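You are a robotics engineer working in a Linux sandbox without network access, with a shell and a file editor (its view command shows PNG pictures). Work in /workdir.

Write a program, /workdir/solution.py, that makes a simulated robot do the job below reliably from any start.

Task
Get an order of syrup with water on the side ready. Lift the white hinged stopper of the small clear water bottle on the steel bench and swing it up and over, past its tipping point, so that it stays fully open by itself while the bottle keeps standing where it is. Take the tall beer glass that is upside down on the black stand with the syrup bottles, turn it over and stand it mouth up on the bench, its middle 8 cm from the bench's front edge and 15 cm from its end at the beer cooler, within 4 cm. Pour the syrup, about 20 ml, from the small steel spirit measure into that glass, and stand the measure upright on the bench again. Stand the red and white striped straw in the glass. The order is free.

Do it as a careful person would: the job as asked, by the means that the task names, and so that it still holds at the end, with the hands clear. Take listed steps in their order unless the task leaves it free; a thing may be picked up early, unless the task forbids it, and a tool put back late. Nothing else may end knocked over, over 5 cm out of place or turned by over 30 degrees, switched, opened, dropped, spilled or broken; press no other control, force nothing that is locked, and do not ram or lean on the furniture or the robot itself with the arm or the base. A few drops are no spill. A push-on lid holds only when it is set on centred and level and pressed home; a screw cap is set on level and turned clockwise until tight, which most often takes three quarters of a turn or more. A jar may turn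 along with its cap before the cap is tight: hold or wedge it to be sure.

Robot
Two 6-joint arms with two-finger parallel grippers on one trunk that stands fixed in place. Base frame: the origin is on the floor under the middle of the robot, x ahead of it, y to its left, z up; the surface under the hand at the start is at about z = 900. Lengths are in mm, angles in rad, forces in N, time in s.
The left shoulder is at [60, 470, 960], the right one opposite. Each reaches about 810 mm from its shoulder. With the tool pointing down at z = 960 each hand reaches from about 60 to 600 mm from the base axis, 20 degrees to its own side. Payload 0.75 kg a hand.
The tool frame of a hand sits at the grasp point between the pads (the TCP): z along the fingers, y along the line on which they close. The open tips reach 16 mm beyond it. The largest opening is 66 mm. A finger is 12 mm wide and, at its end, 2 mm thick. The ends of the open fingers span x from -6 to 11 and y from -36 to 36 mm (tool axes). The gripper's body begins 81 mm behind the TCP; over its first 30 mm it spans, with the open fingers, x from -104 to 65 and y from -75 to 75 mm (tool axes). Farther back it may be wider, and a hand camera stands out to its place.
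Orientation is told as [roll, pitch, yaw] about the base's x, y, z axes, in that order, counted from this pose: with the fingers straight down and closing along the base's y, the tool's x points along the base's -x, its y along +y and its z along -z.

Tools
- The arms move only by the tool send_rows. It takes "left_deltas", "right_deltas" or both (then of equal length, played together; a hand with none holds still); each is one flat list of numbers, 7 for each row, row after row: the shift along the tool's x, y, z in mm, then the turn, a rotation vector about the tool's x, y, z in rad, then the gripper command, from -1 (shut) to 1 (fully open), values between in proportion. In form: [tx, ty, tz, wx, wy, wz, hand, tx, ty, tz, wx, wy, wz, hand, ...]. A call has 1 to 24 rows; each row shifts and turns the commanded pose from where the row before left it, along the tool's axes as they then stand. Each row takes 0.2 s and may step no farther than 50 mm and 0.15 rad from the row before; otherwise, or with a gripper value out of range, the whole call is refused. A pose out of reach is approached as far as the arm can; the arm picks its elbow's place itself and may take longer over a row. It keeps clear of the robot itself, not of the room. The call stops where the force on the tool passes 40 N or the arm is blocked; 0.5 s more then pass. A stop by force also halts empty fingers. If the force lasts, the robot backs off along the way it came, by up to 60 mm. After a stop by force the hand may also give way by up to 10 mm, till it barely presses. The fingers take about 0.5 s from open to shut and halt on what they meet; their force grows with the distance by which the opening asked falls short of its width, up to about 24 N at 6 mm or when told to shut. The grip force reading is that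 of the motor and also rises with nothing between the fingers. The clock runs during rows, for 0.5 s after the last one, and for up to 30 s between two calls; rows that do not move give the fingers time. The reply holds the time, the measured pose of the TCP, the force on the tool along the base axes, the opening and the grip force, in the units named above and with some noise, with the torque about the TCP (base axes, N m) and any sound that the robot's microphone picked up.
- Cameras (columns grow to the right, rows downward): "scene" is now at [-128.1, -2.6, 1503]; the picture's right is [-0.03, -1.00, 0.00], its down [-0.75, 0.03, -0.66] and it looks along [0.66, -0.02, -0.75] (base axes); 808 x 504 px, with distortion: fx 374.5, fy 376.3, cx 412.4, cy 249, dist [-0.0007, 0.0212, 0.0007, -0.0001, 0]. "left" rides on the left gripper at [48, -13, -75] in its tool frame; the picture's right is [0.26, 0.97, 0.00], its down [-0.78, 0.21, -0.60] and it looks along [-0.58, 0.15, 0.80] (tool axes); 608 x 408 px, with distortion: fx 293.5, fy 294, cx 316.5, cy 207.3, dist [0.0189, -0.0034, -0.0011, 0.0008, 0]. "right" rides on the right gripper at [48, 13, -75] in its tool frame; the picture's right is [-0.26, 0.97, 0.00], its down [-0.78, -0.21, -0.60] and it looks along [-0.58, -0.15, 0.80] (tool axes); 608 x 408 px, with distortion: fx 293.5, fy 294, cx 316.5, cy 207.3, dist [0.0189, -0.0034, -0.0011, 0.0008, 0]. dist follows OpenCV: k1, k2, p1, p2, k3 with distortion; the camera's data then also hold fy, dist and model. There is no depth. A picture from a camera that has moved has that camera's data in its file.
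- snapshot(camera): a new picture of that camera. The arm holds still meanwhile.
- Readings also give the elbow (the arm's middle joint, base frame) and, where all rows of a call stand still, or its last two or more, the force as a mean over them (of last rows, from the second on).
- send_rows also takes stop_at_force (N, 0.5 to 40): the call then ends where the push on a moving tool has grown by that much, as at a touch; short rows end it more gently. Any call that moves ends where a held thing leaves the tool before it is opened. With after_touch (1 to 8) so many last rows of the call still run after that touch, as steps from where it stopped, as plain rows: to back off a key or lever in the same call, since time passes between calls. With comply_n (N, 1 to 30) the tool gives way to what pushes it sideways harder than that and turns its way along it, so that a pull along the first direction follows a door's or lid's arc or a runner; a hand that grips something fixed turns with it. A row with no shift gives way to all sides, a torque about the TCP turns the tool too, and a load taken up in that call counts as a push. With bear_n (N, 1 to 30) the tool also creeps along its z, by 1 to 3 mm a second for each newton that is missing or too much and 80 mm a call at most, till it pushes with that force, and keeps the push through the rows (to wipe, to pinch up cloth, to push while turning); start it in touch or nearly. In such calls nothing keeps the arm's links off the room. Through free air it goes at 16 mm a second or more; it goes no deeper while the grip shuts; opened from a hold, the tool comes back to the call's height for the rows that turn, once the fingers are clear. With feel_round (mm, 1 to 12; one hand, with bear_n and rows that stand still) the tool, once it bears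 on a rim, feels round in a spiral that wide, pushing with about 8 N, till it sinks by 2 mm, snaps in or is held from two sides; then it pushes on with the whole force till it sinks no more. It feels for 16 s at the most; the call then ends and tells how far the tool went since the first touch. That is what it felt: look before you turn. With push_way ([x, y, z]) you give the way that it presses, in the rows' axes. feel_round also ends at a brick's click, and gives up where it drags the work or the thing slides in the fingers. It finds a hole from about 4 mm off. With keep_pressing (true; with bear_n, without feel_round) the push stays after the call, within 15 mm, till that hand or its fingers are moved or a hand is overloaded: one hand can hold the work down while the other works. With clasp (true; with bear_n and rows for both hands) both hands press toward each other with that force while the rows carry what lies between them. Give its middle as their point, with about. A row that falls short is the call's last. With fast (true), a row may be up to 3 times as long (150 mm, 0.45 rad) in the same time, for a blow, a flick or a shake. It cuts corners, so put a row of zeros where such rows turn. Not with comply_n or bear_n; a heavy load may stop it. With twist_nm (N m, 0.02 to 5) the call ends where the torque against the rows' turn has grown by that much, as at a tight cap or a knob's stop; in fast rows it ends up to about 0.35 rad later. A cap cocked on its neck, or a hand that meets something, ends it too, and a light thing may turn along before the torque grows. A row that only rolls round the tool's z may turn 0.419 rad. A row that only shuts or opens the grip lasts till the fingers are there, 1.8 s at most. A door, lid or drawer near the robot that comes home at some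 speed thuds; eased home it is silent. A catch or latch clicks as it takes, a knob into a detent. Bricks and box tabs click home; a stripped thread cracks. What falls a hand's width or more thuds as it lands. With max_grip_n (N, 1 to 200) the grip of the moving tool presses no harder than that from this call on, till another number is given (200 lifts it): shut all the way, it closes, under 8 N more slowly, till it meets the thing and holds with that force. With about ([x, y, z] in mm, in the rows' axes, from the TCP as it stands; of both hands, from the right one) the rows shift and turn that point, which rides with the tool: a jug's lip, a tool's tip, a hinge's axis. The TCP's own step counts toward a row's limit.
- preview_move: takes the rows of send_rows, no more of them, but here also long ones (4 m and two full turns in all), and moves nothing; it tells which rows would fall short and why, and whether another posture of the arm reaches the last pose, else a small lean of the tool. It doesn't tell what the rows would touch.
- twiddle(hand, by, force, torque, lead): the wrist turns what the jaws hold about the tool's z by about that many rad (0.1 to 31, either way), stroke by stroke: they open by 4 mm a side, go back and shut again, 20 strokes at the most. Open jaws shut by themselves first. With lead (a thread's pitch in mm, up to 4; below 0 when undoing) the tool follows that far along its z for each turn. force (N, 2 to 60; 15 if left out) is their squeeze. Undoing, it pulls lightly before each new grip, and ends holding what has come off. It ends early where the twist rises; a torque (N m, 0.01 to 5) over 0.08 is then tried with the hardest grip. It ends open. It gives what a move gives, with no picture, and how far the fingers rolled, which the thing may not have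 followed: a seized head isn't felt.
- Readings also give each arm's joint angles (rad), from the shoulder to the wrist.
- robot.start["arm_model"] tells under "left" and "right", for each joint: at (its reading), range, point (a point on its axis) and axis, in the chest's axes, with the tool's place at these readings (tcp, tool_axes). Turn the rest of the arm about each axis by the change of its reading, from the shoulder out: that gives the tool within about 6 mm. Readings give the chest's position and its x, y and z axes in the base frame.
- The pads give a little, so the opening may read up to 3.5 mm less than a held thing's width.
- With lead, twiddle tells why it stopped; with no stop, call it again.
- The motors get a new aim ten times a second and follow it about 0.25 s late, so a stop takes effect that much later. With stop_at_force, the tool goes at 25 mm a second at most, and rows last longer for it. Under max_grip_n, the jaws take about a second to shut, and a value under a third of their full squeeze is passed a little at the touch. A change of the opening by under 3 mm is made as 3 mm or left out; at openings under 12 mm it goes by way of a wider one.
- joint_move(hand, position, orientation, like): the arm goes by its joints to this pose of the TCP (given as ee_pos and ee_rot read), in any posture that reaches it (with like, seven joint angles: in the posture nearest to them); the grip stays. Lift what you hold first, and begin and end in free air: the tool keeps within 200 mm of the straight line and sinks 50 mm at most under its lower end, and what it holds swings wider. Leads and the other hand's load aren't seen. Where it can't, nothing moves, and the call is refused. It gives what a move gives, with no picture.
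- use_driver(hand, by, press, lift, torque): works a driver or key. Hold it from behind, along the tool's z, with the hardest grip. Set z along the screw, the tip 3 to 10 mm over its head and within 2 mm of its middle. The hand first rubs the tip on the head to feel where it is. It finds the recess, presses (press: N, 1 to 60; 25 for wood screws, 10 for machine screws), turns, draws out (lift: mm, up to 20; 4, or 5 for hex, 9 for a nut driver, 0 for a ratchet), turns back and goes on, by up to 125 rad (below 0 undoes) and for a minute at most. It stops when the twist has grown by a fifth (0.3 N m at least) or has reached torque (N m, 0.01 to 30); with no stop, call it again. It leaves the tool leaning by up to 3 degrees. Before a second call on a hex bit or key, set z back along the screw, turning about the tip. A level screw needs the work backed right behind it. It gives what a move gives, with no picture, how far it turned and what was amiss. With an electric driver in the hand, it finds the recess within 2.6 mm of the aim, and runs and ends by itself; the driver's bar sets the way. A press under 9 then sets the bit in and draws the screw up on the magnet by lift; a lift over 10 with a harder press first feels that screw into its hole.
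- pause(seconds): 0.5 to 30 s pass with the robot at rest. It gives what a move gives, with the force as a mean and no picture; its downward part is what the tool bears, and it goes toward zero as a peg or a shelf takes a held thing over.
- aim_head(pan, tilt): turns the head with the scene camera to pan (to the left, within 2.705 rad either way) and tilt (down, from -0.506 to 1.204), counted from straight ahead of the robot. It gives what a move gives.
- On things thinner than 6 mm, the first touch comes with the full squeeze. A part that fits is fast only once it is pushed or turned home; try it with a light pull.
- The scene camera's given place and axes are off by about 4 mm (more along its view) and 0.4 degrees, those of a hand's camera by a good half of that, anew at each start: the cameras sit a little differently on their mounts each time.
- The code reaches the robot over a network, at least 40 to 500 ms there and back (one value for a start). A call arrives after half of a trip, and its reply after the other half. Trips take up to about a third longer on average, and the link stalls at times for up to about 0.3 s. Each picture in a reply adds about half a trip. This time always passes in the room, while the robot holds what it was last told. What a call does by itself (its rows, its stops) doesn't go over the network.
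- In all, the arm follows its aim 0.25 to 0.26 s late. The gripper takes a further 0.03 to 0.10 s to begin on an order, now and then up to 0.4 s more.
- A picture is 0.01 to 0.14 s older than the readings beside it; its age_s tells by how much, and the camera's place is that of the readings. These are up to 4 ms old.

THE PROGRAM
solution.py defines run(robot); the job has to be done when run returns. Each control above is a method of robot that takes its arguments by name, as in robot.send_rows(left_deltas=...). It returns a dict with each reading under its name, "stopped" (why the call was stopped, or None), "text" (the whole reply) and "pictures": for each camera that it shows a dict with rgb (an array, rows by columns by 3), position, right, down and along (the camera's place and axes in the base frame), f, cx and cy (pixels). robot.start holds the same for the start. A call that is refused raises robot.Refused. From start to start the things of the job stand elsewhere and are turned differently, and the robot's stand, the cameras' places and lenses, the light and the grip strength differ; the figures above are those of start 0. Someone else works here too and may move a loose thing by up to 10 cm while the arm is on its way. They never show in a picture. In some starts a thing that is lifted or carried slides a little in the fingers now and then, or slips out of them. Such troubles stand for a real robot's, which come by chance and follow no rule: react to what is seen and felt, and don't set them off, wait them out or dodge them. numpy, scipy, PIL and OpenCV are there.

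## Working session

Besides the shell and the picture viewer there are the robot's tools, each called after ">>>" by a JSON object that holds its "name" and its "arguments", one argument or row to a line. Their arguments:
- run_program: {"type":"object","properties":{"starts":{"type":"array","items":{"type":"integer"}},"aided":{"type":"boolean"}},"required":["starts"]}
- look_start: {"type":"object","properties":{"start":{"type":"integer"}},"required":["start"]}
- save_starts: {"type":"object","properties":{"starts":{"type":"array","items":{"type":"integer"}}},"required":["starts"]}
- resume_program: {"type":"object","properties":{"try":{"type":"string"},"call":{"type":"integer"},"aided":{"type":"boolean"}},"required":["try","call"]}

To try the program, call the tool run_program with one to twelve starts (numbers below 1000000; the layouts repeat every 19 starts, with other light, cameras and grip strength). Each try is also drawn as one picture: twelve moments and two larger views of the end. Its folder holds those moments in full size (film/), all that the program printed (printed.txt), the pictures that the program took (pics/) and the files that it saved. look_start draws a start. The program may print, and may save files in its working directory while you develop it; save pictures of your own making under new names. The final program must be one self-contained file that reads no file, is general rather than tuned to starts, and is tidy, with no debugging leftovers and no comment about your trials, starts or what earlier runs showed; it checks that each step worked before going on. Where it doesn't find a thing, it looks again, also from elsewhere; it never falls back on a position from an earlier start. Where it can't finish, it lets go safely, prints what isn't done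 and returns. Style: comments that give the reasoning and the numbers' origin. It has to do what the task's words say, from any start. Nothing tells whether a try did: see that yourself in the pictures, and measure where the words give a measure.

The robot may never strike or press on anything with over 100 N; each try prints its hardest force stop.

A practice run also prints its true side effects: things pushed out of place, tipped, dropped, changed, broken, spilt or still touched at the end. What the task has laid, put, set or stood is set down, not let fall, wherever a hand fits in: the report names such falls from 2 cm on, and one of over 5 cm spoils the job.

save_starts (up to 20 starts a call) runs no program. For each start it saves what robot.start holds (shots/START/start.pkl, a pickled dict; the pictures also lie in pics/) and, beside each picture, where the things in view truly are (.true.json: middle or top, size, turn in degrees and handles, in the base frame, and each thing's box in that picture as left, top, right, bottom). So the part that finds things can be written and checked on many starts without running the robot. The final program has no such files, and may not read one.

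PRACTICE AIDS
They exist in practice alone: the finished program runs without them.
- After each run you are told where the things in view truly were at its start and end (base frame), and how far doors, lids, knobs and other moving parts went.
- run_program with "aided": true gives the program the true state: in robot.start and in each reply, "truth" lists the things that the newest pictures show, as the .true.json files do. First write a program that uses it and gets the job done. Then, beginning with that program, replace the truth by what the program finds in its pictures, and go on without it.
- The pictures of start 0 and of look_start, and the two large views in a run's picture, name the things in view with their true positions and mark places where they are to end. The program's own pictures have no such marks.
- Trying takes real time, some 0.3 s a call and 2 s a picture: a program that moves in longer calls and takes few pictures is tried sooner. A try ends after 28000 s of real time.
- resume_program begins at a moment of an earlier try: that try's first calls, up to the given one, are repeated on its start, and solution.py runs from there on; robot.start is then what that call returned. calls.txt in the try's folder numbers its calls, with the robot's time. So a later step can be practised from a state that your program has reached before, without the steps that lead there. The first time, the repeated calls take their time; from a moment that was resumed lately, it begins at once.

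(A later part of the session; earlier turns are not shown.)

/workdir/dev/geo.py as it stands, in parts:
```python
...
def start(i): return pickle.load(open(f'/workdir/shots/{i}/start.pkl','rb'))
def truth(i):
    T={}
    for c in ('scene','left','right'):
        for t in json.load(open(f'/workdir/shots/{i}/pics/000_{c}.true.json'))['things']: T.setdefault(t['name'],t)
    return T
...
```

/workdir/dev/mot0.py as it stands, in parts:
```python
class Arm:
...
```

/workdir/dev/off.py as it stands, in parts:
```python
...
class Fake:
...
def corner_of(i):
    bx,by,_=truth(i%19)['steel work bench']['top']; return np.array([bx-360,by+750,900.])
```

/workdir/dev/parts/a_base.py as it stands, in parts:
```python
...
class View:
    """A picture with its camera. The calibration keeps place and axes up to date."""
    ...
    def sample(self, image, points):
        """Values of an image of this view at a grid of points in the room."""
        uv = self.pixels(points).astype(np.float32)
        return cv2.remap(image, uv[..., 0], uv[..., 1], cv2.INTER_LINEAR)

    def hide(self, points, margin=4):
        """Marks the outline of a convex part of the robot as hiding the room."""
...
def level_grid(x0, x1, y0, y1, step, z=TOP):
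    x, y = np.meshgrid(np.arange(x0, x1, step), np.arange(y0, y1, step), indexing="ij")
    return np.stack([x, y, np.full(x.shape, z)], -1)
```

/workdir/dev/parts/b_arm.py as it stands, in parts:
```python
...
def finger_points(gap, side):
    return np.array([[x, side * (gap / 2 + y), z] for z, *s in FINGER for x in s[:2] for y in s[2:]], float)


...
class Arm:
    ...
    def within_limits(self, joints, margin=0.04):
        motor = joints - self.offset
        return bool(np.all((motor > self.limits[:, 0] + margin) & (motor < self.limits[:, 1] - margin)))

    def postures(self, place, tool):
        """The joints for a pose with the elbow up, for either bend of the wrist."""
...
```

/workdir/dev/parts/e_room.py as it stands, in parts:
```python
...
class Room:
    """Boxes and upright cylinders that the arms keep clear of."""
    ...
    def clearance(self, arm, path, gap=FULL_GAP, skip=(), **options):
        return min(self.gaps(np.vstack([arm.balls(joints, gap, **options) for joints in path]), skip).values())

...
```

```bash
cd /workdir; ls; wc -l dev/parts/* dev/*.py
```

```text
dev
pics
runs
shots
solution.py
start0
tab.py
  111 dev/parts/a_base.py
  234 dev/parts/b_arm.py
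  145 dev/parts/c_calib.py
   75 dev/parts/e_room.py
   16 dev/an1.py
   25 dev/an2.py
   13 dev/an3.py
   31 dev/an4.py
   23 dev/an5.py
   20 dev/an6.py
   16 dev/an7.py
   12 dev/an8.py
   10 dev/e2.py
   15 dev/e3.py
   15 dev/e4.py
   37 dev/geo.py
   36 dev/kin0.py
    8 dev/lg.py
   16 dev/logger.py
   16 dev/mont.py
   35 dev/mot0.py
   12 dev/off.py
   71 dev/reg0.py
  992 total
```

```bash
cd /workdir; cat dev/parts/a_base.py dev/parts/b_arm.py
```

```text
"""Gets an order of syrup with water on the side ready (lengths in mm, base frame)."""
import copy
import warnings

import cv2
import numpy as np
from scipy.ndimage import map_coordinates, maximum_filter
from scipy.optimize import least_squares, minimize
from scipy.spatial.transform import Rotation

TOP = 900.0                                # height of the bench and of the black stand
EX, EY, UP = np.eye(3)
FINGERS_DOWN = np.diag([-1.0, 1.0, -1.0])  # the tool's axes at roll = pitch = yaw = 0
FULL_GAP = 66.0


class Trouble(Exception):
    """A step can't go on as planned."""


def unit(v):
    return v / np.linalg.norm(v, axis=-1, keepdims=True)


def turn(vector):
    """Rotation matrix of a rotation vector."""
    return cv2.Rodrigues(np.array(vector, float))[0]


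def turn_of(matrix):
    return Rotation.from_matrix(matrix).as_rotvec()


def squared(matrix):
    """The rotation nearest to a matrix of rounded axes."""
    u, _, vt = np.linalg.svd(matrix)
    return u @ vt


def heading(yaw):
    return np.array([np.cos(np.radians(yaw)), np.sin(np.radians(yaw)), 0.0])


def aim(yaw, down, roll=0.0):
    """Tool axes for fingers that point toward yaw and so far down (degrees).

    At roll 0 the jaws close level and the hand's camera is underneath; at 180 it is on top.
    """
    yaw, down, roll = np.radians([yaw, down - 90.0, roll])
    return turn(yaw * UP) @ turn(down * EY) @ FINGERS_DOWN @ turn(roll * UP)


def angle_between(a, b):
    return np.degrees(np.arccos(np.clip(unit(a) @ unit(b), -1.0, 1.0)))


class View:
    """A picture with its camera. The calibration keeps place and axes up to date."""

    def __init__(self, name, picture):
        self.name, self.rgb = name, np.asarray(picture["rgb"])
        self.told_place = np.array(picture["position"], float)
        self.told_axes = squared(np.array([picture[k] for k in ("right", "down", "along")], float).T)
        self.place, self.axes = self.told_place, self.told_axes
        self.focal = np.array([picture["f"], picture.get("fy", picture["f"])], float)
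        self.centre = np.array([picture["cx"], picture["cy"]], float)
        self.dist = np.array(picture.get("dist", np.zeros(5)), float)
        # On a log scale, contrasts don't depend on the brightness of the light.
        self.grey = np.log(cv2.cvtColor(self.rgb, cv2.COLOR_RGB2GRAY).astype(np.float32) + 10)
        self.free = np.ones(self.grey.shape, np.uint8)  # 0 where the robot hides the room
        self.free[:3] = self.free[-3:] = self.free[:, :3] = self.free[:, -3:] = 0
        self.joints = None

    def pixels(self, points):
        local = (np.asarray(points, float) - self.place) @ self.axes
        depth = np.maximum(local[..., 2], 1e-3)
        x, y = np.clip(local[..., 0] / depth, -2, 2), np.clip(local[..., 1] / depth, -2, 2)
        k1, k2, p1, p2, k3 = self.dist
        r = x * x + y * y
        gain = 1 + r * (k1 + r * (k2 + r * k3))
        return np.stack([x * gain + 2 * p1 * x * y + p2 * (r + 2 * x * x),
                         y * gain + 2 * p2 * x * y + p1 * (r + 2 * y * y)], -1) * self.focal + self.centre

    def rays(self, pixels):
        plain = (np.asarray(pixels, float) - self.centre) / self.focal
        xy = cv2.undistortPoints(plain.reshape(-1, 1, 2), np.eye(3), self.dist)[:, 0]
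        return unit(np.c_[xy, np.ones(len(xy))]) @ self.axes.T

    def sample(self, image, points):
        """Values of an image of this view at a grid of points in the room."""
        uv = self.pixels(points).astype(np.float32)
        return cv2.remap(image, uv[..., 0], uv[..., 1], cv2.INTER_LINEAR)

    def hide(self, points, margin=4):
        """Marks the outline of a convex part of the robot as hiding the room."""
        points = points[(points - self.place) @ self.axes[:, 2] > 3]
        if len(points) >= 3:
            hull = cv2.convexHull(np.rint(self.pixels(points)).astype(np.int32))
            cv2.fillConvexPoly(self.free, hull, 0)
            cv2.polylines(self.free, [hull], True, 0, 2 * margin + 1)


def at_height(place, rays, z):
    """Where rays from a place meet the level z."""
    return place + rays * ((z - place[2]) / rays[..., 2])[..., None]


def level_grid(x0, x1, y0, y1, step, z=TOP):
    x, y = np.meshgrid(np.arange(x0, x1, step), np.arange(y0, y1, step), indexing="ij")
    return np.stack([x, y, np.full(x.shape, z)], -1)


# --- The arm -------------------------------------------------------------------------------

REAL_JOINTS = [0, 1, 3, 4, 5, 6]  # the third of the seven readings is a dummy
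# From commanded against read joint angles: friction makes a joint trail by PLAY on either
# side of where gravity leaves it (SAG). PLAY is set a little low, so that it can't overshoot.
PLAY = np.array([3.0, 11.0, 8.5, 3.0, 4.0, 4.0]) / 1000
SAG = np.array([0.0, 10.0, 4.0, 0.0, 4.0, 0.0]) / 1000
# The hand's shape in tool axes, from the task's figures and from pictures of one hand taken by
# the other. A finger is a V frame, given as sections (z, x from, x to, inner y, outer y).
FINGER = [(16, -4, 10, 0, 3), (0, -10, 15, 1, 8), (-20, -19, 23, 2, 14),
          (-40, -27, 30, 3, 21), (-60, -30, 31, 3, 24)]
HAND_BLOCKS = [((-31, 31), (-75, 75), (-97, -66)),       # rail
               ((31, 65), (-28, 28), (-92, -64)),        # camera
               ((-110, -62), (-23, 23), (-138, -92)),    # bracket opposite the camera
               ((-62, 26), (-22, 22), (-138, -100))]     # motor


def block_points(block):
    """Points no more than 22 mm apart on the faces of a box."""
    sides = [np.linspace(a, b, int(np.ceil((b - a) / 22)) + 1) for a, b in block]
    points = np.stack(np.meshgrid(*sides), -1).reshape(-1, 3)
    return points[np.isin(points, np.ravel(block)).any(1)]


def finger_points(gap, side):
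    return np.array([[x, side * (gap / 2 + y), z] for z, *s in FINGER for x in s[:2] for y in s[2:]], float)


HAND_POINTS = np.vstack([block_points(block) for block in HAND_BLOCKS])


class Arm:
    """One arm. Its joints and poses are the true ones: readings plus calibrated offsets."""

    def __init__(self, robot, side):
        self.robot, self.side = robot, side
        model, chest = robot.start["arm_model"][side], np.array(robot.start["chest position"])
        self.model_at, self.limits, points, axes = (
            np.array(model[key], float)[REAL_JOINTS] for key in ("at", "range", "point", "axis"))
        self.model_points, self.model_axes = points + chest, unit(axes)
        self.model_tcp, self.model_tool = model["tcp"] + chest, squared(np.array(model["tool_axes"]).T)
        view = View(side, robot.start["pictures"][side])
        self.mount_place = self.model_tool.T @ (view.place - self.model_tcp)
        self.mount_axes = self.model_tool.T @ view.axes
        self.offset, self.sag, self.way = np.zeros(6), SAG.copy(), np.zeros(6)
        self.command, self.grip = self.model_at.copy(), 1.0
        self.load = np.zeros((0, 4))  # balls (centre in tool axes, radius) that fill what is held
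        self.read(robot.start)

    def read(self, reply):
        self.reading = np.array(reply[self.side + "_joint angles"], float)[REAL_JOINTS]
        self.gap = reply[self.side + "_finger_gap"]

    @property
    def joints(self):
        return self.reading + self.offset

    def chain(self, joints):
        """The TCP, the tool's axes, and each joint's point and axis."""
        rotation, shift, points, axes = np.eye(3), np.zeros(3), np.empty((6, 3)), np.empty((6, 3))
        for i, angle in enumerate(joints - self.model_at):
            points[i], axes[i] = rotation @ self.model_points[i] + shift, rotation @ self.model_axes[i]
            rotation = rotation @ turn(self.model_axes[i] * angle)
            shift = points[i] - rotation @ self.model_points[i]
        return rotation @ self.model_tcp + shift, rotation @ self.model_tool, points, axes

    def pose(self, joints=None):
        return self.chain(self.joints if joints is None else joints)[:2]

    def solve(self, place, tool, near):
        """The joints for a pose, in the posture of near; None if it is out of reach."""
        joints = np.array(near, float)
        for _ in range(30):
            tcp, now, points, axes = self.chain(joints)
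            error = np.r_[(place - tcp) / 300, turn_of(tool @ now.T)]  # 300 mm count as 1 rad
            if np.abs(error).max() < 1e-4:
                return joints
            jacobian = np.r_[np.cross(axes, tcp - points).T / 300, axes.T]
            step = jacobian.T @ np.linalg.solve(jacobian @ jacobian.T + 1e-5 * np.eye(6), error)
            joints += step * min(1.0, 0.6 / np.abs(step).max())
        return None

    def within_limits(self, joints, margin=0.04):
        motor = joints - self.offset
        return bool(np.all((motor > self.limits[:, 0] + margin) & (motor < self.limits[:, 1] - margin)))

    def postures(self, place, tool):
        """The joints for a pose with the elbow up, for either bend of the wrist."""
        wrist = place - 200 * tool[:, 2] - self.model_points[1]  # the wrist is 200 behind the TCP
        if np.linalg.norm(wrist) > 595:  # upper arm 306 and forearm 300, not quite straight
            return []
        waist = np.arctan2(wrist[1], wrist[0]) * self.model_axes[0, 2]
        joints = self.solve(place, tool, [waist, 0.0, 1.6, 0.5, 0.8, 0.0])
        if joints is None or joints[2] < 0.1:
            return []
        both = [(j + np.pi) % (2 * np.pi) - np.pi
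                for j in (joints, joints * [1, 1, 1, 1, -1, 1] + [0, 0, 0, np.pi, 0, np.pi])]
        both = [self.solve(place, tool, j) for j in both]
        return [j for j in both if j is not None and self.within_limits(j)]

    def track(self, poses, near):
        """The joints along poses; None where one is out of reach or the wrist would flip."""
        path = []
        for place, tool in poses:
            joints = self.solve(place, tool, near)
            if joints is None or not self.within_limits(joints) or abs(joints[4]) < 0.12 \
                    or joints[4] * near[4] < 0 or joints[2] < 0.35:
                return None
            path.append(joints)
            near = joints
        return path

    def balls(self, joints, gap, load=None, fingers=True):
        """Points with radii that outline the arm, its hand and its load."""
        tcp, tool, points, _ = self.chain(joints)
        hand = np.vstack([HAND_POINTS] + [finger_points(gap, side) for side in (-1, 1) if fingers])
        local = np.vstack([np.c_[hand, np.zeros(len(hand))], [[0, 0, -150, 36], [0, 0, -190, 40]],
                           self.load if load is None else load])
        shoulder, elbow, wrist = points[1], points[2], points[4]
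        share = np.linspace(0, 1, 9)[:, None]
        links = np.vstack([np.c_[wrist + (elbow - wrist) * share, [40] * 4 + [30] * 5],
                           np.c_[elbow + (shoulder - elbow) * share[:6], [38] * 6]])
        return np.vstack([np.c_[tcp + local[:, :3] @ tool.T, local[:, 3]], links])

    def _rows(self, commands):
        """Rows that lead the command through these motor angles, cut to the length allowed."""
        rows, (place, tool) = [], self.pose(self.command)
        for command in commands:
            goal, goal_tool = self.pose(command)
            spin = turn_of(tool.T @ goal_tool)
            count = int(max(np.linalg.norm(goal - place) / 48, np.linalg.norm(spin) / 0.145)) + 1
            shift = (goal - place) / count
            for _ in range(count):
                rows.append([*(tool.T @ shift), *(spin / count), self.grip])
                tool = tool @ turn(spin / count)
            place, tool, self.command = goal, goal_tool, command
        return np.array(rows)

    def _send(self, rows, **options):
        for first in range(0, len(rows), 24):
            reply = self.robot.send_rows(
                **{self.side + "_deltas": rows[first:first + 24].ravel().tolist()}, **options)
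            self.read(reply)
            if reply["stopped"]:
                self.command, self.way = self.reading - self.sag, np.zeros(6)
                raise Trouble(f"the {self.side} arm was stopped: {reply['stopped']}")

    def follow(self, path, free=True):
        """Plays joint vectors, one a row, with friction and sag fed forward.

        In free air, what a moving joint still lacks at the end is put down to its sag.
        """
        commands, before, start = [], self.joints, self.reading
        for joints in path:
            self.way = np.clip(self.way + (joints - before) / 0.002, -1, 1)
            commands.append(joints - self.offset - self.sag + PLAY * self.way)
            before = joints
        self._send(self._rows(commands))
        if free:
            lack = np.clip(self.joints - path[-1], -0.03, 0.03)
            self.sag += lack * ((np.abs(self.reading - start) > 0.004) | (np.abs(lack) > 0.0025))

    def line(self, place, tool=None, speed=100.0, spin=0.5, free=True):
        """Goes straight to a pose, easing in and out; speeds are peaks, per second."""
        start = self.pose()
        path = self.track(eased(start, (place, start[1] if tool is None else tool), speed, spin), self.joints)
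        if path is None:
            raise Trouble(f"the {self.side} arm has no straight way to {np.round(place)}")
        self.follow(path, free)

    def go(self, place, tool=None, speed=100.0, spin=0.5, within=1.5):
        """A straight move, then small ones until the hand is within so many mm."""
        tool = self.pose()[1] if tool is None else tool
        for _ in range(5):
            self.line(place, tool, speed, spin)
            tcp, now = self.pose()
            if np.linalg.norm(tcp - place) < within and np.linalg.norm(turn_of(now.T @ tool)) < 0.01 * within:
                return
            speed, spin = min(speed, 30.0), min(spin, 0.2)

    def swing(self, goal):
        """Goes straight in joint space."""
        start = self.joints
        count = int(np.max(np.abs(goal - start) / [0.07, 0.07, 0.09, 0.12, 0.1, 0.14]) * 1.5) + 2
        path = [start + (goal - start) * share for share in ease(count)]
        if min(abs(joints[4]) for joints in [start] + path) > 0.25:
            return self.follow(path)
        # With the wrist nearly straight, tool poses don't tell the posture: go by the joints,
        # in short legs so that the way stays the one that was checked.
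        legs = int(np.max(np.abs(goal - start) / [0.6, 0.6, 0.6, 1.3, 0.9, 1.8])) + 1
        for leg in range(1, legs + 1):
            joints = start + (goal - start) * leg / legs
            if abs(joints[4]) < 0.12:
                joints[4] = np.copysign(0.12, goal[4])
            command = joints - self.offset - self.sag
            place, tool = self.pose(command)
            with warnings.catch_warnings():
                warnings.simplefilter("ignore")  # a level hand has no unique angles; any will do
                angles = Rotation.from_matrix(tool @ FINGERS_DOWN).as_euler("xyz")
            reply = self.robot.joint_move(hand=self.side, position=place.tolist(), orientation=angles.tolist(),
                                          like=np.insert(command, 2, 0.0).tolist())
            self.read(reply)
            self.command, self.way = command, np.zeros(6)
            if reply["stopped"] or np.abs(self.joints - joints).max() > 0.5:
                self.command = self.reading - self.sag
                raise Trouble(f"the {self.side} arm didn't reach its posture: {reply['stopped']}")

    def set_gap(self, gap, force=200.0, wait=1):
        """Opens or shuts the fingers; returns the opening that they came to."""
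        self.grip = float(np.clip(2 * gap / FULL_GAP - 1, -1, 1))
        self._send(np.array([[0.0] * 6 + [self.grip]] * wait), max_grip_n=force)
        return self.gap

    def rest(self, seconds=0.5):
        self.read(self.robot.pause(seconds=seconds))


def ease(count):
    share = np.arange(1, count + 1) / count
    return share * share * (3 - 2 * share)


def between(start, goal, shares):
    spin = turn_of(goal[1] @ start[1].T)
    return [(start[0] + (goal[0] - start[0]) * share, turn(spin * share) @ start[1]) for share in shares]


def eased(start, goal, speed, spin):
    """Poses 0.2 s apart from start to goal. The easing peaks at 1.5 times the mean speed."""
    seconds = 1.5 * max(np.linalg.norm(goal[0] - start[0]) / speed,
                        np.linalg.norm(turn_of(goal[1] @ start[1].T)) / spin)
    return between(start, goal, ease(max(2, int(np.ceil(seconds / 0.2)))))
```

```bash
cd /workdir; cat dev/parts/c_calib.py dev/parts/e_room.py dev/off.py dev/logger.py dev/lg.py dev/mont.py
```

```text
# --- Calibration ---------------------------------------------------------------------------

CELL = 1.5  # mm a pixel in the views of the bench from above


def scratches(view, grid, reach):
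    """The fine texture of the bench as seen from above, and where it can be seen."""
    seen = (view.sample(view.free, grid) > 0) & (np.linalg.norm(grid - view.place, axis=-1) < reach)
    seen = cv2.erode(seen.astype(np.uint8), np.ones((7, 7), np.uint8))
    grey = view.sample(view.grey, grid)
    # Scratches are 2 mm wide and 2 % brighter than the steel; stronger edges mustn't outweigh them.
    fine = cv2.GaussianBlur(grey, (0, 0), 1.0) - cv2.GaussianBlur(grey, (0, 0), 3.5)
    return np.tanh(fine / 0.02) * seen, seen


class Calibration:
    """Finds the joints' offsets and the cameras' mounts by matching the bench's scratches.

    The readings are off by degrees, but by constant joint offsets. A scratch that the scene
    camera and a hand's camera both see must lie at one place on the bench, and a few pictures
    from unlike postures then fix all offsets and mounts to about a millimetre.
    """

    # Expected size of each unknown: scene camera (shift, turn), then for each arm its joints'
    # offsets and its camera (shift, turn). From the task's figures.
    SPREAD = np.r_[4, 4, 10, [0.007] * 3, np.tile(np.r_[[0.012] * 3, [0.06] * 3, 2, 2, 5, [0.004] * 3], 2)]

    def __init__(self, arms, scene, corner):
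        self.arms, self.scene, self.corner = arms, scene, corner
        self.values, self.matches = np.zeros(len(self.SPREAD)), []

    def share(self, name, values):
        return values[6:18] if name == "left" else values[18:30]

    def camera(self, view, values):
        if view.name == "scene":
            return view.told_place + view.told_axes @ values[:3], view.told_axes @ turn(values[3:6])
        arm, own = self.arms[view.name], self.share(view.name, values)
        tcp, tool = arm.pose(view.joints + own[:6])
        return tcp + tool @ (arm.mount_place + arm.mount_axes @ own[6:9]), tool @ arm.mount_axes @ turn(own[9:])

    def correct(self, view):
        view.place, view.axes = self.camera(view, self.values)
        return view

    def _compare(self, view, grid, reference, search, half=16):
        """For patches of 5 cm, their likeness to the scene picture at each shift."""
        # Beyond three camera heights the bench is seen at too flat an angle.
        texture, seen = scratches(view, grid, 3.2 * (view.place[2] - TOP))
        points, likeness, edge = [], [], half + search
        for i in range(edge, grid.shape[0] - edge, half):
            for j in range(edge, grid.shape[1] - edge, half):
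                if reference[i, j] != 0 and seen[i - half:i + half + 1, j - half:j + half + 1].mean() > 0.75:
                    points.append(grid[i, j])
                    likeness.append(cv2.matchTemplate(
                        reference[i - edge:i + edge + 1, j - edge:j + edge + 1],
                        texture[i - half:i + half + 1, j - half:j + half + 1], cv2.TM_CCOEFF_NORMED))
        return np.array(points), np.array(likeness)

    def _coarse_turn(self, view, grid, reference, search=40):
        """The turn of the camera, up to 8 degrees about each axis, that most patches agree on."""
        points, likeness = self._compare(view, grid, reference, search)
        if len(points) < 12:
            return None
        likeness = np.maximum(maximum_filter(likeness, (1, 5, 5)), 0) ** 2
        pick = np.linspace(0, len(points) - 1, min(len(points), 120)).astype(int)
        steps = np.radians(np.arange(-8.4, 8.5, 0.7))
        turns = np.stack(np.meshgrid(steps, steps, steps), -1).reshape(-1, 3)
        rays = np.einsum("tij,pj->tpi", Rotation.from_rotvec(turns).as_matrix(), points[pick] - view.place)
        cells = np.rint((at_height(view.place, rays, TOP) - points[pick])[..., :2] / CELL).astype(int) + search
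        inside = ((cells >= 0) & (cells <= 2 * search)).all(-1)
        cells = np.clip(cells, 0, 2 * search)
        return turns[np.argmax((likeness[pick, cells[..., 0], cells[..., 1]] * inside).sum(1))]

    def _peaks(self, view, grid, reference, search):
        """Rays of the view, the scene picture's points that they match, and each match's weights."""
        rays, targets, weights = [], [], []
        for point, likeness in zip(*self._compare(view, grid, reference, search)):
            i, j = np.unravel_index(likeness.argmax(), likeness.shape)
            if likeness[i, j] < 0.4 or min(i, j) == 0 or max(i, j) == 2 * search:
                continue
            m = likeness[i - 1:i + 2, j - 1:j + 2]
            cross = (m[0, 2] + m[2, 0] - m[0, 0] - m[2, 2]) / 4
            bend = np.array([[2 * m[1, 1] - m[0, 1] - m[2, 1], cross], [cross, 2 * m[1, 1] - m[1, 0] - m[1, 2]]])
            sharpness, directions = np.linalg.eigh(bend)  # a lone scratch tells nothing along itself
            if sharpness[0] > 0.005:
                fine = np.clip(np.linalg.solve(bend, [m[2, 1] - m[0, 1], m[1, 2] - m[1, 0]]) / 2, -1, 1)
                rays.append(view.axes.T @ (point - view.place))
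                targets.append(point + np.r_[(np.array([i, j]) - search + fine) * CELL, 0])
                weights.append((directions * np.sqrt(sharpness / 0.15)).T * m[1, 1])
        return np.array(rays), np.array(targets), np.array(weights)

    @staticmethod
    def _misses(place, axes, rays, targets, weights):
        return np.einsum("pij,pj->pi", weights, (at_height(place, rays @ axes.T, TOP) - targets)[:, :2])

    def add(self, view):
        """Takes a hand's picture into the calibration, if it shows enough of the bench."""
        x, y = self.corner[:2]
        grid = level_grid(x - 80, x + 560, y - 1150, y + 80, CELL)
        reference = scratches(self.scene, grid, 1300)[0] * ((grid[..., 0] > x - 5) & (grid[..., 1] < y + 5))
        trial = copy.copy(self.correct(view))
        if self.count(view.name) < 3:
            coarse = self._coarse_turn(trial, grid, reference)
            if coarse is None:
                return False
            trial.axes = turn(coarse) @ trial.axes
        for search in (8, 4, 3):
            rays, targets, weights = self._peaks(trial, grid, reference, search)
            if len(rays) < 12:
                return False
            fit = least_squares(  # matches are good to 0.4 mm; the camera's place is known to 15
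                lambda v: np.r_[self._misses(trial.place + v[3:], turn(v[:3]) @ trial.axes, rays, targets,
                                             weights).ravel() / 0.4, (trial.place + v[3:] - view.place) / 15],
                np.zeros(6), loss="cauchy", x_scale=[0.01] * 3 + [3.0] * 3)
            trial.place, trial.axes = trial.place + fit.x[3:], turn(fit.x[:3]) @ trial.axes
        good = np.linalg.norm(self._misses(trial.place, trial.axes, rays, targets, weights), axis=1) < 0.8
        if good.sum() < max(12, 0.5 * len(good)):
            return False
        scene_rays = (targets[good] - self.scene.place) @ self.scene.axes
        self.matches.append((view, rays[good], scene_rays, weights[good]))
        self._adjust()
        return True

    def count(self, name):
        return sum(view.name == name for view, *_ in self.matches)

    def _adjust(self):
        def residuals(values):
            place, axes = self.camera(self.scene, values)
            parts = [values / self.SPREAD]
            for view, rays, scene_rays, weights in self.matches:
                targets = at_height(place, scene_rays @ axes.T, TOP)
                misses = self._misses(*self.camera(view, values), rays, targets, weights).ravel()
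                # A picture's matches share their errors, so it counts as 20 of them at most.
                # The soft limit at 1 mm keeps a falsely matched picture from winning.
                parts.append(misses / (1 + misses ** 2) ** 0.25 / 0.4 / np.sqrt(max(1, len(rays) / 20)))
            return np.concatenate(parts)

        self.values = least_squares(residuals, self.values, x_scale=self.SPREAD, max_nfev=15, ftol=1e-4).x
        self.correct(self.scene)
        for name, arm in self.arms.items():
            arm.offset = self.share(name, self.values)[:6].copy()


# --- Keeping clear -------------------------------------------------------------------------

# Space that the arms stay out of, as (x range, y range, z range) from the bench's front corner
# at the cooler, measured in pictures.
FURNITURE = {
    "bench": ((0, 720), (-1500, 0), (-900, 0)),
    "stand": ((228, 720), (82, 580), (-900, 0)),
    "hoses": ((-60, 230), (130, 580), (-900, -36)),
    "cooler": ((252, 720), (206, 580), (0, 900)),
    "drip tray": ((82, 255), (220, 490), (20, 78)),
    "tumbler on the tray": ((90, 182), (265, 357), (70, 175)),
    "taps": ((110, 255), (255, 480), (300, 600)),
    "syrup bottles": ((360, 720), (100, 185), (0, 322)),
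    "card reader": ((280, 480), (-150, -55), (0, 62)),
    "tumblers": ((285, 385), (-465, -175), (0, 100)),
    "back row": ((400, 720), (-1500, -60), (0, 260)),
    "utensils": ((255, 400), (-1500, -480), (0, 35)),
}
SYRUP_BOTTLE = (356, 141, 39, 322)  # the nearest one: x, y, radius, height
TRUNK = ((-400, 170), (-700, 700), (0, 840))  # the robot's platform, in the base frame


class Room:
    """Boxes and upright cylinders that the arms keep clear of."""

    def __init__(self, corner):
        self.boxes = {name: np.array(box, float) + corner[:, None] for name, box in FURNITURE.items()}
        self.boxes["trunk"] = np.array(TRUNK, float)
        self.posts = {"syrup bottle": (corner[:2] + SYRUP_BOTTLE[:2], *SYRUP_BOTTLE[2:])}

    def gaps(self, balls, skip=()):
        """Each obstacle's distance from the nearest of the balls."""
        centres, radii, gaps = balls[:, :3], balls[:, 3], {}
        for name, box in self.boxes.items():
            if name not in skip:
                gaps[name] = outside(np.maximum(box[:, 0] - centres, centres - box[:, 1]), radii)
        for name, (place, radius, height) in self.posts.items():
            if name not in skip:
                across = np.linalg.norm(centres[:, :2] - place[:2], axis=1) - radius
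                gaps[name] = outside(np.c_[across, centres[:, 2] - TOP - height], radii)
        return gaps

    def clearance(self, arm, path, gap=FULL_GAP, skip=(), **options):
        return min(self.gaps(np.vstack([arm.balls(joints, gap, **options) for joints in path]), skip).values())

    def _is_free(self, arm, start, goal, need):
        count = int(np.max(np.abs(goal - start) / [0.04, 0.04, 0.05, 0.1, 0.08, 0.15])) + 2
        path = start + (goal - start) * np.linspace(0, 1, count)[:, None]
        return all(self.clearance(arm, path[first::4], arm.gap) >= need for first in range(min(4, count)))

    def travel(self, arm, goal):
        """Takes the arm to these joints, by way of one or two other postures if it has to."""
        start, dice = arm.joints, np.random.default_rng(0)
        # 30 mm covers the arm's trailing at speed, where the ends of the way leave that much.
        need = min(30.0, 0.85 * self.clearance(arm, [start, goal], arm.gap) - 1)
        ways = [[goal]]
        for spread in np.linspace(0.1, 1.0, 500):
            detour = np.array([0, -0.5, -0.3, 0, 0, 0]) * spread  # back and up is where the room is free
            shares = [[0.5], [0.0], [1.0], [0.0, 1.0], [0.2, 0.8]][dice.integers(5)]
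            ways.append([start + (goal - start) * share + detour
                         + spread * dice.normal(0, [0.3, 0.3, 0.4, 0.5, 0.5, 0.4]) for share in shares] + [goal])
        for way in ways:
            if all(arm.within_limits(joints, 0.02) and abs(joints[0]) < 2 for joints in way) and all(
                    self._is_free(arm, a, b, need) for a, b in zip([start] + way, way)):
                for joints in way:
                    arm.swing(joints)
                return
        raise Trouble(f"the {arm.side} arm has no clear way")


def outside(excess, radii):
    """The least signed distance of balls from a shape, given their excess along its axes."""
    return float(np.min(np.linalg.norm(np.maximum(excess, 0), axis=1) + np.minimum(excess.max(1), 0) - radii))

# offline harness
import glob,pickle,sys,time
src=''.join(open(f).read() for f in sorted(glob.glob('/workdir/dev/parts/*.py')))
exec(compile(src,'solution','exec'))
from geo import start,truth,loadpic,crop
from PIL import Image
np.set_printoptions(precision=2,suppress=True,linewidth=200)
class Fake:
    Refused=RuntimeError
    def __init__(s,i): s.start=start(i)
def corner_of(i):
    bx,by,_=truth(i%19)['steel work bench']['top']; return np.array([bx-360,by+750,900.])

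# ---- development only: logs every call ----
import pickle as _pk
class _Log:
    def __init__(s, robot):
        s._r = robot; s.Refused = robot.Refused; s.start = robot.start; s.log = []; s.tag = ''
        s._add('start', {}, robot.start)
    def _add(s, name, kw, r):
        e = dict(name=name, kw=kw, tag=s.tag, r={k: v for k, v in r.items() if k != 'text' or name in ('preview_move',) or r.get('stopped')})
        if 'pictures' in r:
            e['r']['pictures'] = {c: {k: v for k, v in p.items() if k != 'rgb'} for c, p in r['pictures'].items()}
        with open('log.pkl', 'ab') as f: _pk.dump(e, f)
    def __getattr__(s, name):
        def call(**kw):
            r = getattr(s._r, name)(**kw); s._add(name, kw, r); return r
        return call
import pickle,glob,sys
import numpy as np
def load(run):
    L=[]
    with open(f'/workdir/runs/{run}/log.pkl','rb') as f:
        while True:
            try: L.append(pickle.load(f))
            except EOFError: return L
import sys,glob,os
from PIL import Image, ImageDraw
import numpy as np
def mont(files,out,cols=3,w=608,gamma=0.7):
    ims=[]
    for f in files:
        im=Image.open(f).convert('RGB'); im=im.resize((w,int(im.size[1]*w/im.size[0])),Image.LANCZOS)
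        im=Image.fromarray((255*(np.array(im)/255.)**gamma).astype(np.uint8)); ImageDraw.Draw(im).text((4,4),os.path.basename(f),fill=(255,255,0)); ims.append(im)
    h=max(i.size[1] for i in ims); W=Image.new('RGB',(cols*w,h*((len(ims)+cols-1)//cols)))
    for n,im in enumerate(ims): W.paste(im,((n%cols)*w,(n//cols)*h))
    W.save(out)
if __name__=='__main__':
    run,pat=sys.argv[1:3]; cols=int(sys.argv[3]) if len(sys.argv)>3 else 3; w=int(sys.argv[4]) if len(sys.argv)>4 else 608
    fs=[]
    for p in pat.split(','): fs+=sorted(glob.glob(f'/workdir/runs/{run}*/pics/{p}.png'))
    print([os.path.basename(f) for f in fs]); mont(fs,'/workdir/pics/a.png',cols,w)
```

View /workdir/start0/pics/000_scene.png

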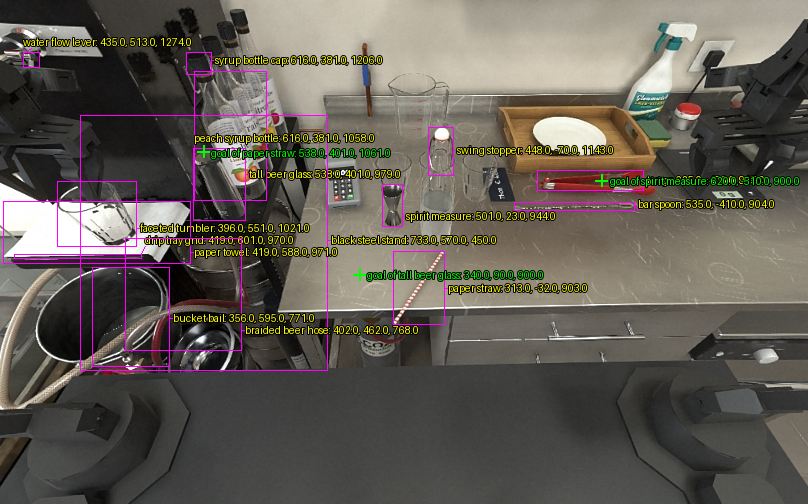

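```bash
cd /workdir; cat dev/geo.py; python3 -c "
import sys; sys.path.insert(0,'dev')
from geo import *
import json
t=truth(0)
for k,v in t.items(): print(k, v)
s=start(0); print(s.keys()); print({k:v for k,v in s['pictures']['scene'].items() if k!='rgb'}); print(s['arm_model']['left'])
"; ls runs shots/0 shots/0/pics
```

```text
import numpy as np, cv2, pickle, json
from PIL import Image
def cam_R(p):
    R=np.array([p['right'],p['down'],p['along']],float).T
    u,s,vt=np.linalg.svd(R); return u@vt
def K(p): return np.array([[p['f'],0,p['cx']],[0,p.get('fy',p['f']),p['cy']],[0,0,1.]])
def proj(p,X):
    X=np.atleast_2d(np.asarray(X,float)); c=(X-np.asarray(p['position']))@cam_R(p)
    uv,_=cv2.projectPoints(c,np.zeros(3),np.zeros(3),K(p),np.asarray(p['dist'],float)); return uv[:,0]
def ray(p,uv):
    n=cv2.undistortPoints(np.asarray(uv,float).reshape(-1,1,2),K(p),np.asarray(p['dist'],float))[:,0]
    d=np.c_[n,np.ones(len(n))]@cam_R(p).T; return d/np.linalg.norm(d,axis=1)[:,None]
def onz(p,uv,z):
    d=ray(p,uv); o=np.asarray(p['position']); return o+d*((z-o[2])/d[:,2])[:,None]
def onx(p,uv,x):
    d=ray(p,uv); o=np.asarray(p['position']); return o+d*((x-o[0])/d[:,0])[:,None]
def ony(p,uv,y):
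    d=ray(p,uv); o=np.asarray(p['position']); return o+d*((y-o[1])/d[:,1])[:,None]
def start(i): return pickle.load(open(f'/workdir/shots/{i}/start.pkl','rb'))
def truth(i):
    T={}
    for c in ('scene','left','right'):
        for t in json.load(open(f'/workdir/shots/{i}/pics/000_{c}.true.json'))['things']: T.setdefault(t['name'],t)
    return T
def loadpic(path):
    p=json.load(open(path.replace('.png','.json'))); p['rgb']=np.array(Image.open(path).convert('RGB')); return p
def crop(rgb,box,s,out,gamma=1.0,grid=0):
    x0,y0,x1,y1=box
    im=cv2.resize(rgb[y0:y1,x0:x1],None,fx=s,fy=s,interpolation=cv2.INTER_CUBIC)
    im=(255*(im/255.)**gamma).astype(np.uint8)
    if grid:
        for x in range((x0//grid+1)*grid,x1,grid):
            X=int((x-x0+.5)*s); cv2.line(im,(X,0),(X,8),(255,255,0),1); cv2.putText(im,str(x),(X-10,20),0,.4,(255,255,0),1)
        for y in range((y0//grid+1)*grid,y1,grid):
            Y=int((y-y0+.5)*s); cv2.line(im,(0,Y),(8,Y),(255,255,0),1); cv2.putText(im,str(y),(10,Y+4),0,.4,(255,255,0),1)
    if out: Image.fromarray(im).save(out)
    return im
swing stopper {'name': 'swing stopper', 'centre': [448.0, -70.0, 1143.0], 'handles': [[450.0, -70.0, 1156.0]], 'moves': 'turns', 'axis': [0.0, -1.0, 0.0], 'pivot': [450.0, -70.0, 1109.0], 'now': 0.0, 'shut_open': [0.0, 125.0], 'box': [428, 127, 453, 175]}
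tall beer glass {'name': 'tall beer glass', 'centre': [538.0, 401.0, 979.0], 'size': [59.0, 59.0, 158.0], 'yaw': 75.0, 'tilt': 180, 'foot_top_z': [900.0, 1058.0], 'box': [193, 148, 245, 220]}
steel work bench {'name': 'steel work bench', 'top': [620.0, -510.0, 900.0], 'size': [1460.0, 680.0], 'yaw': -90.0}
spirit measure {'name': 'spirit measure', 'centre': [501.0, 23.0, 944.0], 'size': [44.0, 42.0, 88.0], 'yaw': -48.0, 'tilt': 0, 'foot_top_z': [900.0, 988.0], 'box': [382, 184, 402, 226]}
paper straw {'name': 'paper straw', 'centre': [313.0, -32.0, 903.0], 'size': [197.0, 6.0, 6.0], 'yaw': -31.0, 'tilt': 0, 'foot_top_z': [900.0, 906.0], 'box': [393, 251, 444, 324]}
black steel stand {'name': 'black steel stand', 'centre': [733.0, 570.0, 450.0], 'size': [480.0, 493.0, 900.0], 'yaw': -90.0, 'tilt': 0, 'foot_top_z': [0.0, 900.0], 'box': [80, 115, 327, 370]}
water flow lever {'name': 'water flow lever', 'centre': [435.0, 513.0, 1274.0], 'handles': [[425.0, 512.0, 1265.0]], 'moves': 'turns', 'axis': [0.0, 1.0, 0.0], 'pivot': [442.0, 519.0, 1279.0], 'now': 80.0, 'shut_open': [0.0, 90.0], 'box': [23, 52, 39, 67]}
faceted tumbler {'name': 'faceted tumbler', 'centre': [396.0, 551.0, 1021.0], 'size': [83.0, 83.0, 98.0], 'yaw': -80.0, 'tilt': 0, 'foot_top_z': [972.0, 1071.0], 'box': [57, 181, 136, 246]}
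paper towel {'name': 'paper towel', 'centre': [419.0, 588.0, 971.0], 'corners': [[492.0, 462.0, 950.0], [492.0, 725.0, 974.0], [346.0, 725.0, 973.0], [346.0, 469.0, 947.0]], 'top_z': 975.0, 'own_corners': [[346.0, 725.0, 973.0], [346.0, 469.0, 947.0], [492.0, 462.0, 950.0], [492.0, 725.0, 974.0]], 'lies_open': 0.96, 'box': [3, 201, 190, 263]}
drip tray grid {'name': 'drip tray grid', 'centre': [419.0, 601.0, 970.0], 'size': [228.0, 142.0, 4.0], 'yaw': -90.0, 'tilt': 0, 'foot_top_z': [968.0, 972.0], 'box': [14, 254, 141, 258]}
syrup bottle cap {'name': 'syrup bottle cap', 'centre': [616.0, 381.0, 1206.0], 'size': [34.0, 33.0, 27.0], 'yaw': -48.0, 'tilt': 0, 'foot_top_z': [1193.0, 1220.0], 'box': [186, 52, 211, 74]}
bar spoon {'name': 'bar spoon', 'centre': [535.0, -410.0, 904.0], 'size': [290.0, 24.0, 7.0], 'yaw': -90.0, 'tilt': 0, 'foot_top_z': [900.0, 907.0], 'handles': [[535.0, -367.0, 903.0]], 'box': [514, 202, 634, 210]}
peach syrup bottle {'name': 'peach syrup bottle', 'centre': [616.0, 381.0, 1058.0], 'size': [77.0, 77.0, 316.0], 'yaw': -48.0, 'tilt': 0, 'foot_top_z': [900.0, 1216.0], 'box': [194, 71, 266, 200]}
braided beer hose {'name': 'braided beer hose', 'centre': [402.0, 462.0, 768.0], 'corners': [[538.0, 451.0, 864.0], [250.0, 562.0, 797.0], [266.0, 511.0, 854.0], [538.0, 451.0, 844.0]], 'top_z': 866.0, 'box': [125, 238, 241, 350]}
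tongs {'name': 'tongs', 'centre': [625.0, -486.0, 915.0], 'size': [269.0, 45.0, 30.0], 'yaw': -90.0, 'tilt': 0, 'foot_top_z': [900.0, 930.0], 'handles': [[610.0, -454.0, 915.0]], 'box': [537, 170, 643, 190]}
bucket bail {'name': 'bucket bail', 'centre': [356.0, 595.0, 771.0], 'handles': [[360.0, 550.0, 762.0]], 'moves': 'turns', 'axis': [-0.98, -0.06, -0.17], 'pivot': [349.0, 668.0, 785.0], 'now': -0.0, 'shut_open': [0.0, 170.0], 'box': [92, 267, 169, 366]}
dict_keys(['stopped', 'text', 'time_s', 'left_ee_pos', 'left_ee_rot', 'left_force', 'left_torque', 'left_finger_gap', 'left_grasp_force', 'left_joint angles', 'left_elbow', 'right_ee_pos', 'right_ee_rot', 'right_force', 'right_torque', 'right_finger_gap', 'right_grasp_force', 'right_joint angles', 'right_elbow', 'chest position', 'chest axes', 'head pan, tilt', 'pictures', 'arm_model'])
{'position': array([-128.1,   -2.6, 1503. ]), 'right': array([-0.0337, -0.9994,  0.    ]), 'down': array([-0.7505,  0.0253, -0.6603]), 'along': array([ 0.66  , -0.0223, -0.751 ]), 'f': 374.5, 'cx': 412.4, 'cy': 249.0, 'fy': 376.3, 'dist': array([-0.0007,  0.0212,  0.0007, -0.0001,  0.    ]), 'model': 'radial', 'age_s': 0.095}
{'at': [0.00192, -0.33563, 0.0, 1.58616, -0.00157, 1.90014, 0.00262], 'range': [[-3.05433, 3.05433], [-1.81514, 1.22173], [0.0, 0.0], [0.03491, 3.10669], [-3.05433, 3.05433], [-1.8326, 2.19911], [-3.05433, 3.05433]], 'point': [[60.0, 470.0, -48.0], [60.0, 470.0, 0.0], [60.0, 470.0, 0.0], [17.4, 470.1, 302.9], [207.3, 469.7, 365.8], [302.2, 469.5, 397.3], [301.2, 469.7, 292.6]], 'axis': [[0.0, 0.0, -1.0], [0.0019, 1.0, 0.0], [0.0, 0.0, 0.0], [0.0019, 1.0, 0.0], [-0.9492, 0.0018, -0.3148], [0.0014, 1.0, 0.0015], [0.0091, -0.0015, 1.0]], 'slides': [False, False, False, False, False, False, False], 'tcp': [300.4, 469.8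, 197.6], 'tool_axes': [[-1.0, -0.002, 0.0083], [-0.002, 1.0, 0.0015], [-0.0083, 0.0015, -1.0]]}
runs:
002_start1
003_start0
004_start0
005_start3
006_start3
007_start3
007_start8
008_start11

shots/0:
pics
start.pkl

shots/0/pics:
000_left.json
000_left.png
000_left.true.json
000_right.json
000_right.png
000_right.true.json
000_scene.json
000_scene.png
000_scene.true.json
```

```bash
cd /workdir; cat > dev/design.py <<'EOF'
from off import *
import itertools
rng=np.random.default_rng(1)
rob=Fake(0); arms={s:Arm(rob,s) for s in ('left','right')}
corners=[np.array([260.-dx,240.+dy,900]) for dx in (0,50,100) for dy in (-50,0,50)]
print(sorted(set(tuple(corner_of(i)) for i in range(19))))
def room_of(C):
    r=Room(C); r.posts['bottle']=(C[:2]+[190,-310],45,275); r.posts['glass']=(C[:2]+[278,161],32,160)
    r.boxes['things']=np.array([[-10,330],[-320,0],[0,95]],float)+C[:,None]
    return r
rooms=[room_of(C) for C in corners]
def ok(arm,c):
    out=[]
    for C,room in zip(corners,rooms):
        js=[j for j in arm.postures(C+c[:3],aim(*c[3:])) if j[4]>0.3 and arm.within_limits(j,0.2) and j[2]>0.6]
        if not js or room.clearance(arm,js[:1])<45: return None
        out.append(js[0])
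    return out
def seen(arm,c):
    C=corners[4]; tool=aim(*c[3:]); v=View(arm.side,rob.start['pictures'][arm.side])
    v.place=C+c[:3]+tool@arm.mount_place; v.axes=tool@arm.mount_axes
    for s in(-1,1): v.hide(C+c[:3]+finger_points(66,s)@tool.T)
    g=level_grid(C[0]+20,C[0]+400,C[1]-760,C[1]-20,25.)
    m=(v.sample(v.free,g)>0)&(np.linalg.norm(g-v.place,axis=-1)<3.2*(v.place[2]-900))&((g[...,0]<C[0]+250))
    return g[m]
res={}
for side in('left','right'):
    arm=arms[side]; cands=[]
    t0=time.time()
    while len(cands)<120 and time.time()-t0<200:
        if side=='left': c=np.r_[rng.integers(-8,14)*10,rng.integers(-24,4)*10,rng.integers(15,30)*10,rng.integers(-11,3)*10,rng.integers(2,10)*10,rng.integers(-11,12)*15].astype(float)
        else: c=np.r_[rng.integers(-8,20)*10,rng.integers(-75,-38)*10,rng.integers(15,30)*10,rng.integers(-3,11)*10,rng.integers(2,10)*10,rng.integers(-11,12)*15].astype(float)
        pts=seen(arm,c)
        if len(pts)<110: continue
        js=ok(arm,c)
        if js is None: continue
        cands.append((c,js,pts))
    print(side,len(cands)); res[side]=cands
pickle.dump(res,open('/workdir/dev/cands.pkl','wb'))
EOF
cd dev; time python3 design.py
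```

```text
[(np.float64(260.0), np.float64(240.0), np.float64(900.0)), (np.float64(260.0), np.float64(290.0), np.float64(900.0)), (np.float64(260.0), np.float64(340.0), np.float64(900.0)), (np.float64(310.0), np.float64(290.0), np.float64(900.0)), (np.float64(310.0), np.float64(340.0), np.float64(900.0)), (np.float64(360.0), np.float64(290.0), np.float64(900.0))]
left 120
right 120
real	0m6.269s
user	0m6.262s
sys	0m0.380s
```

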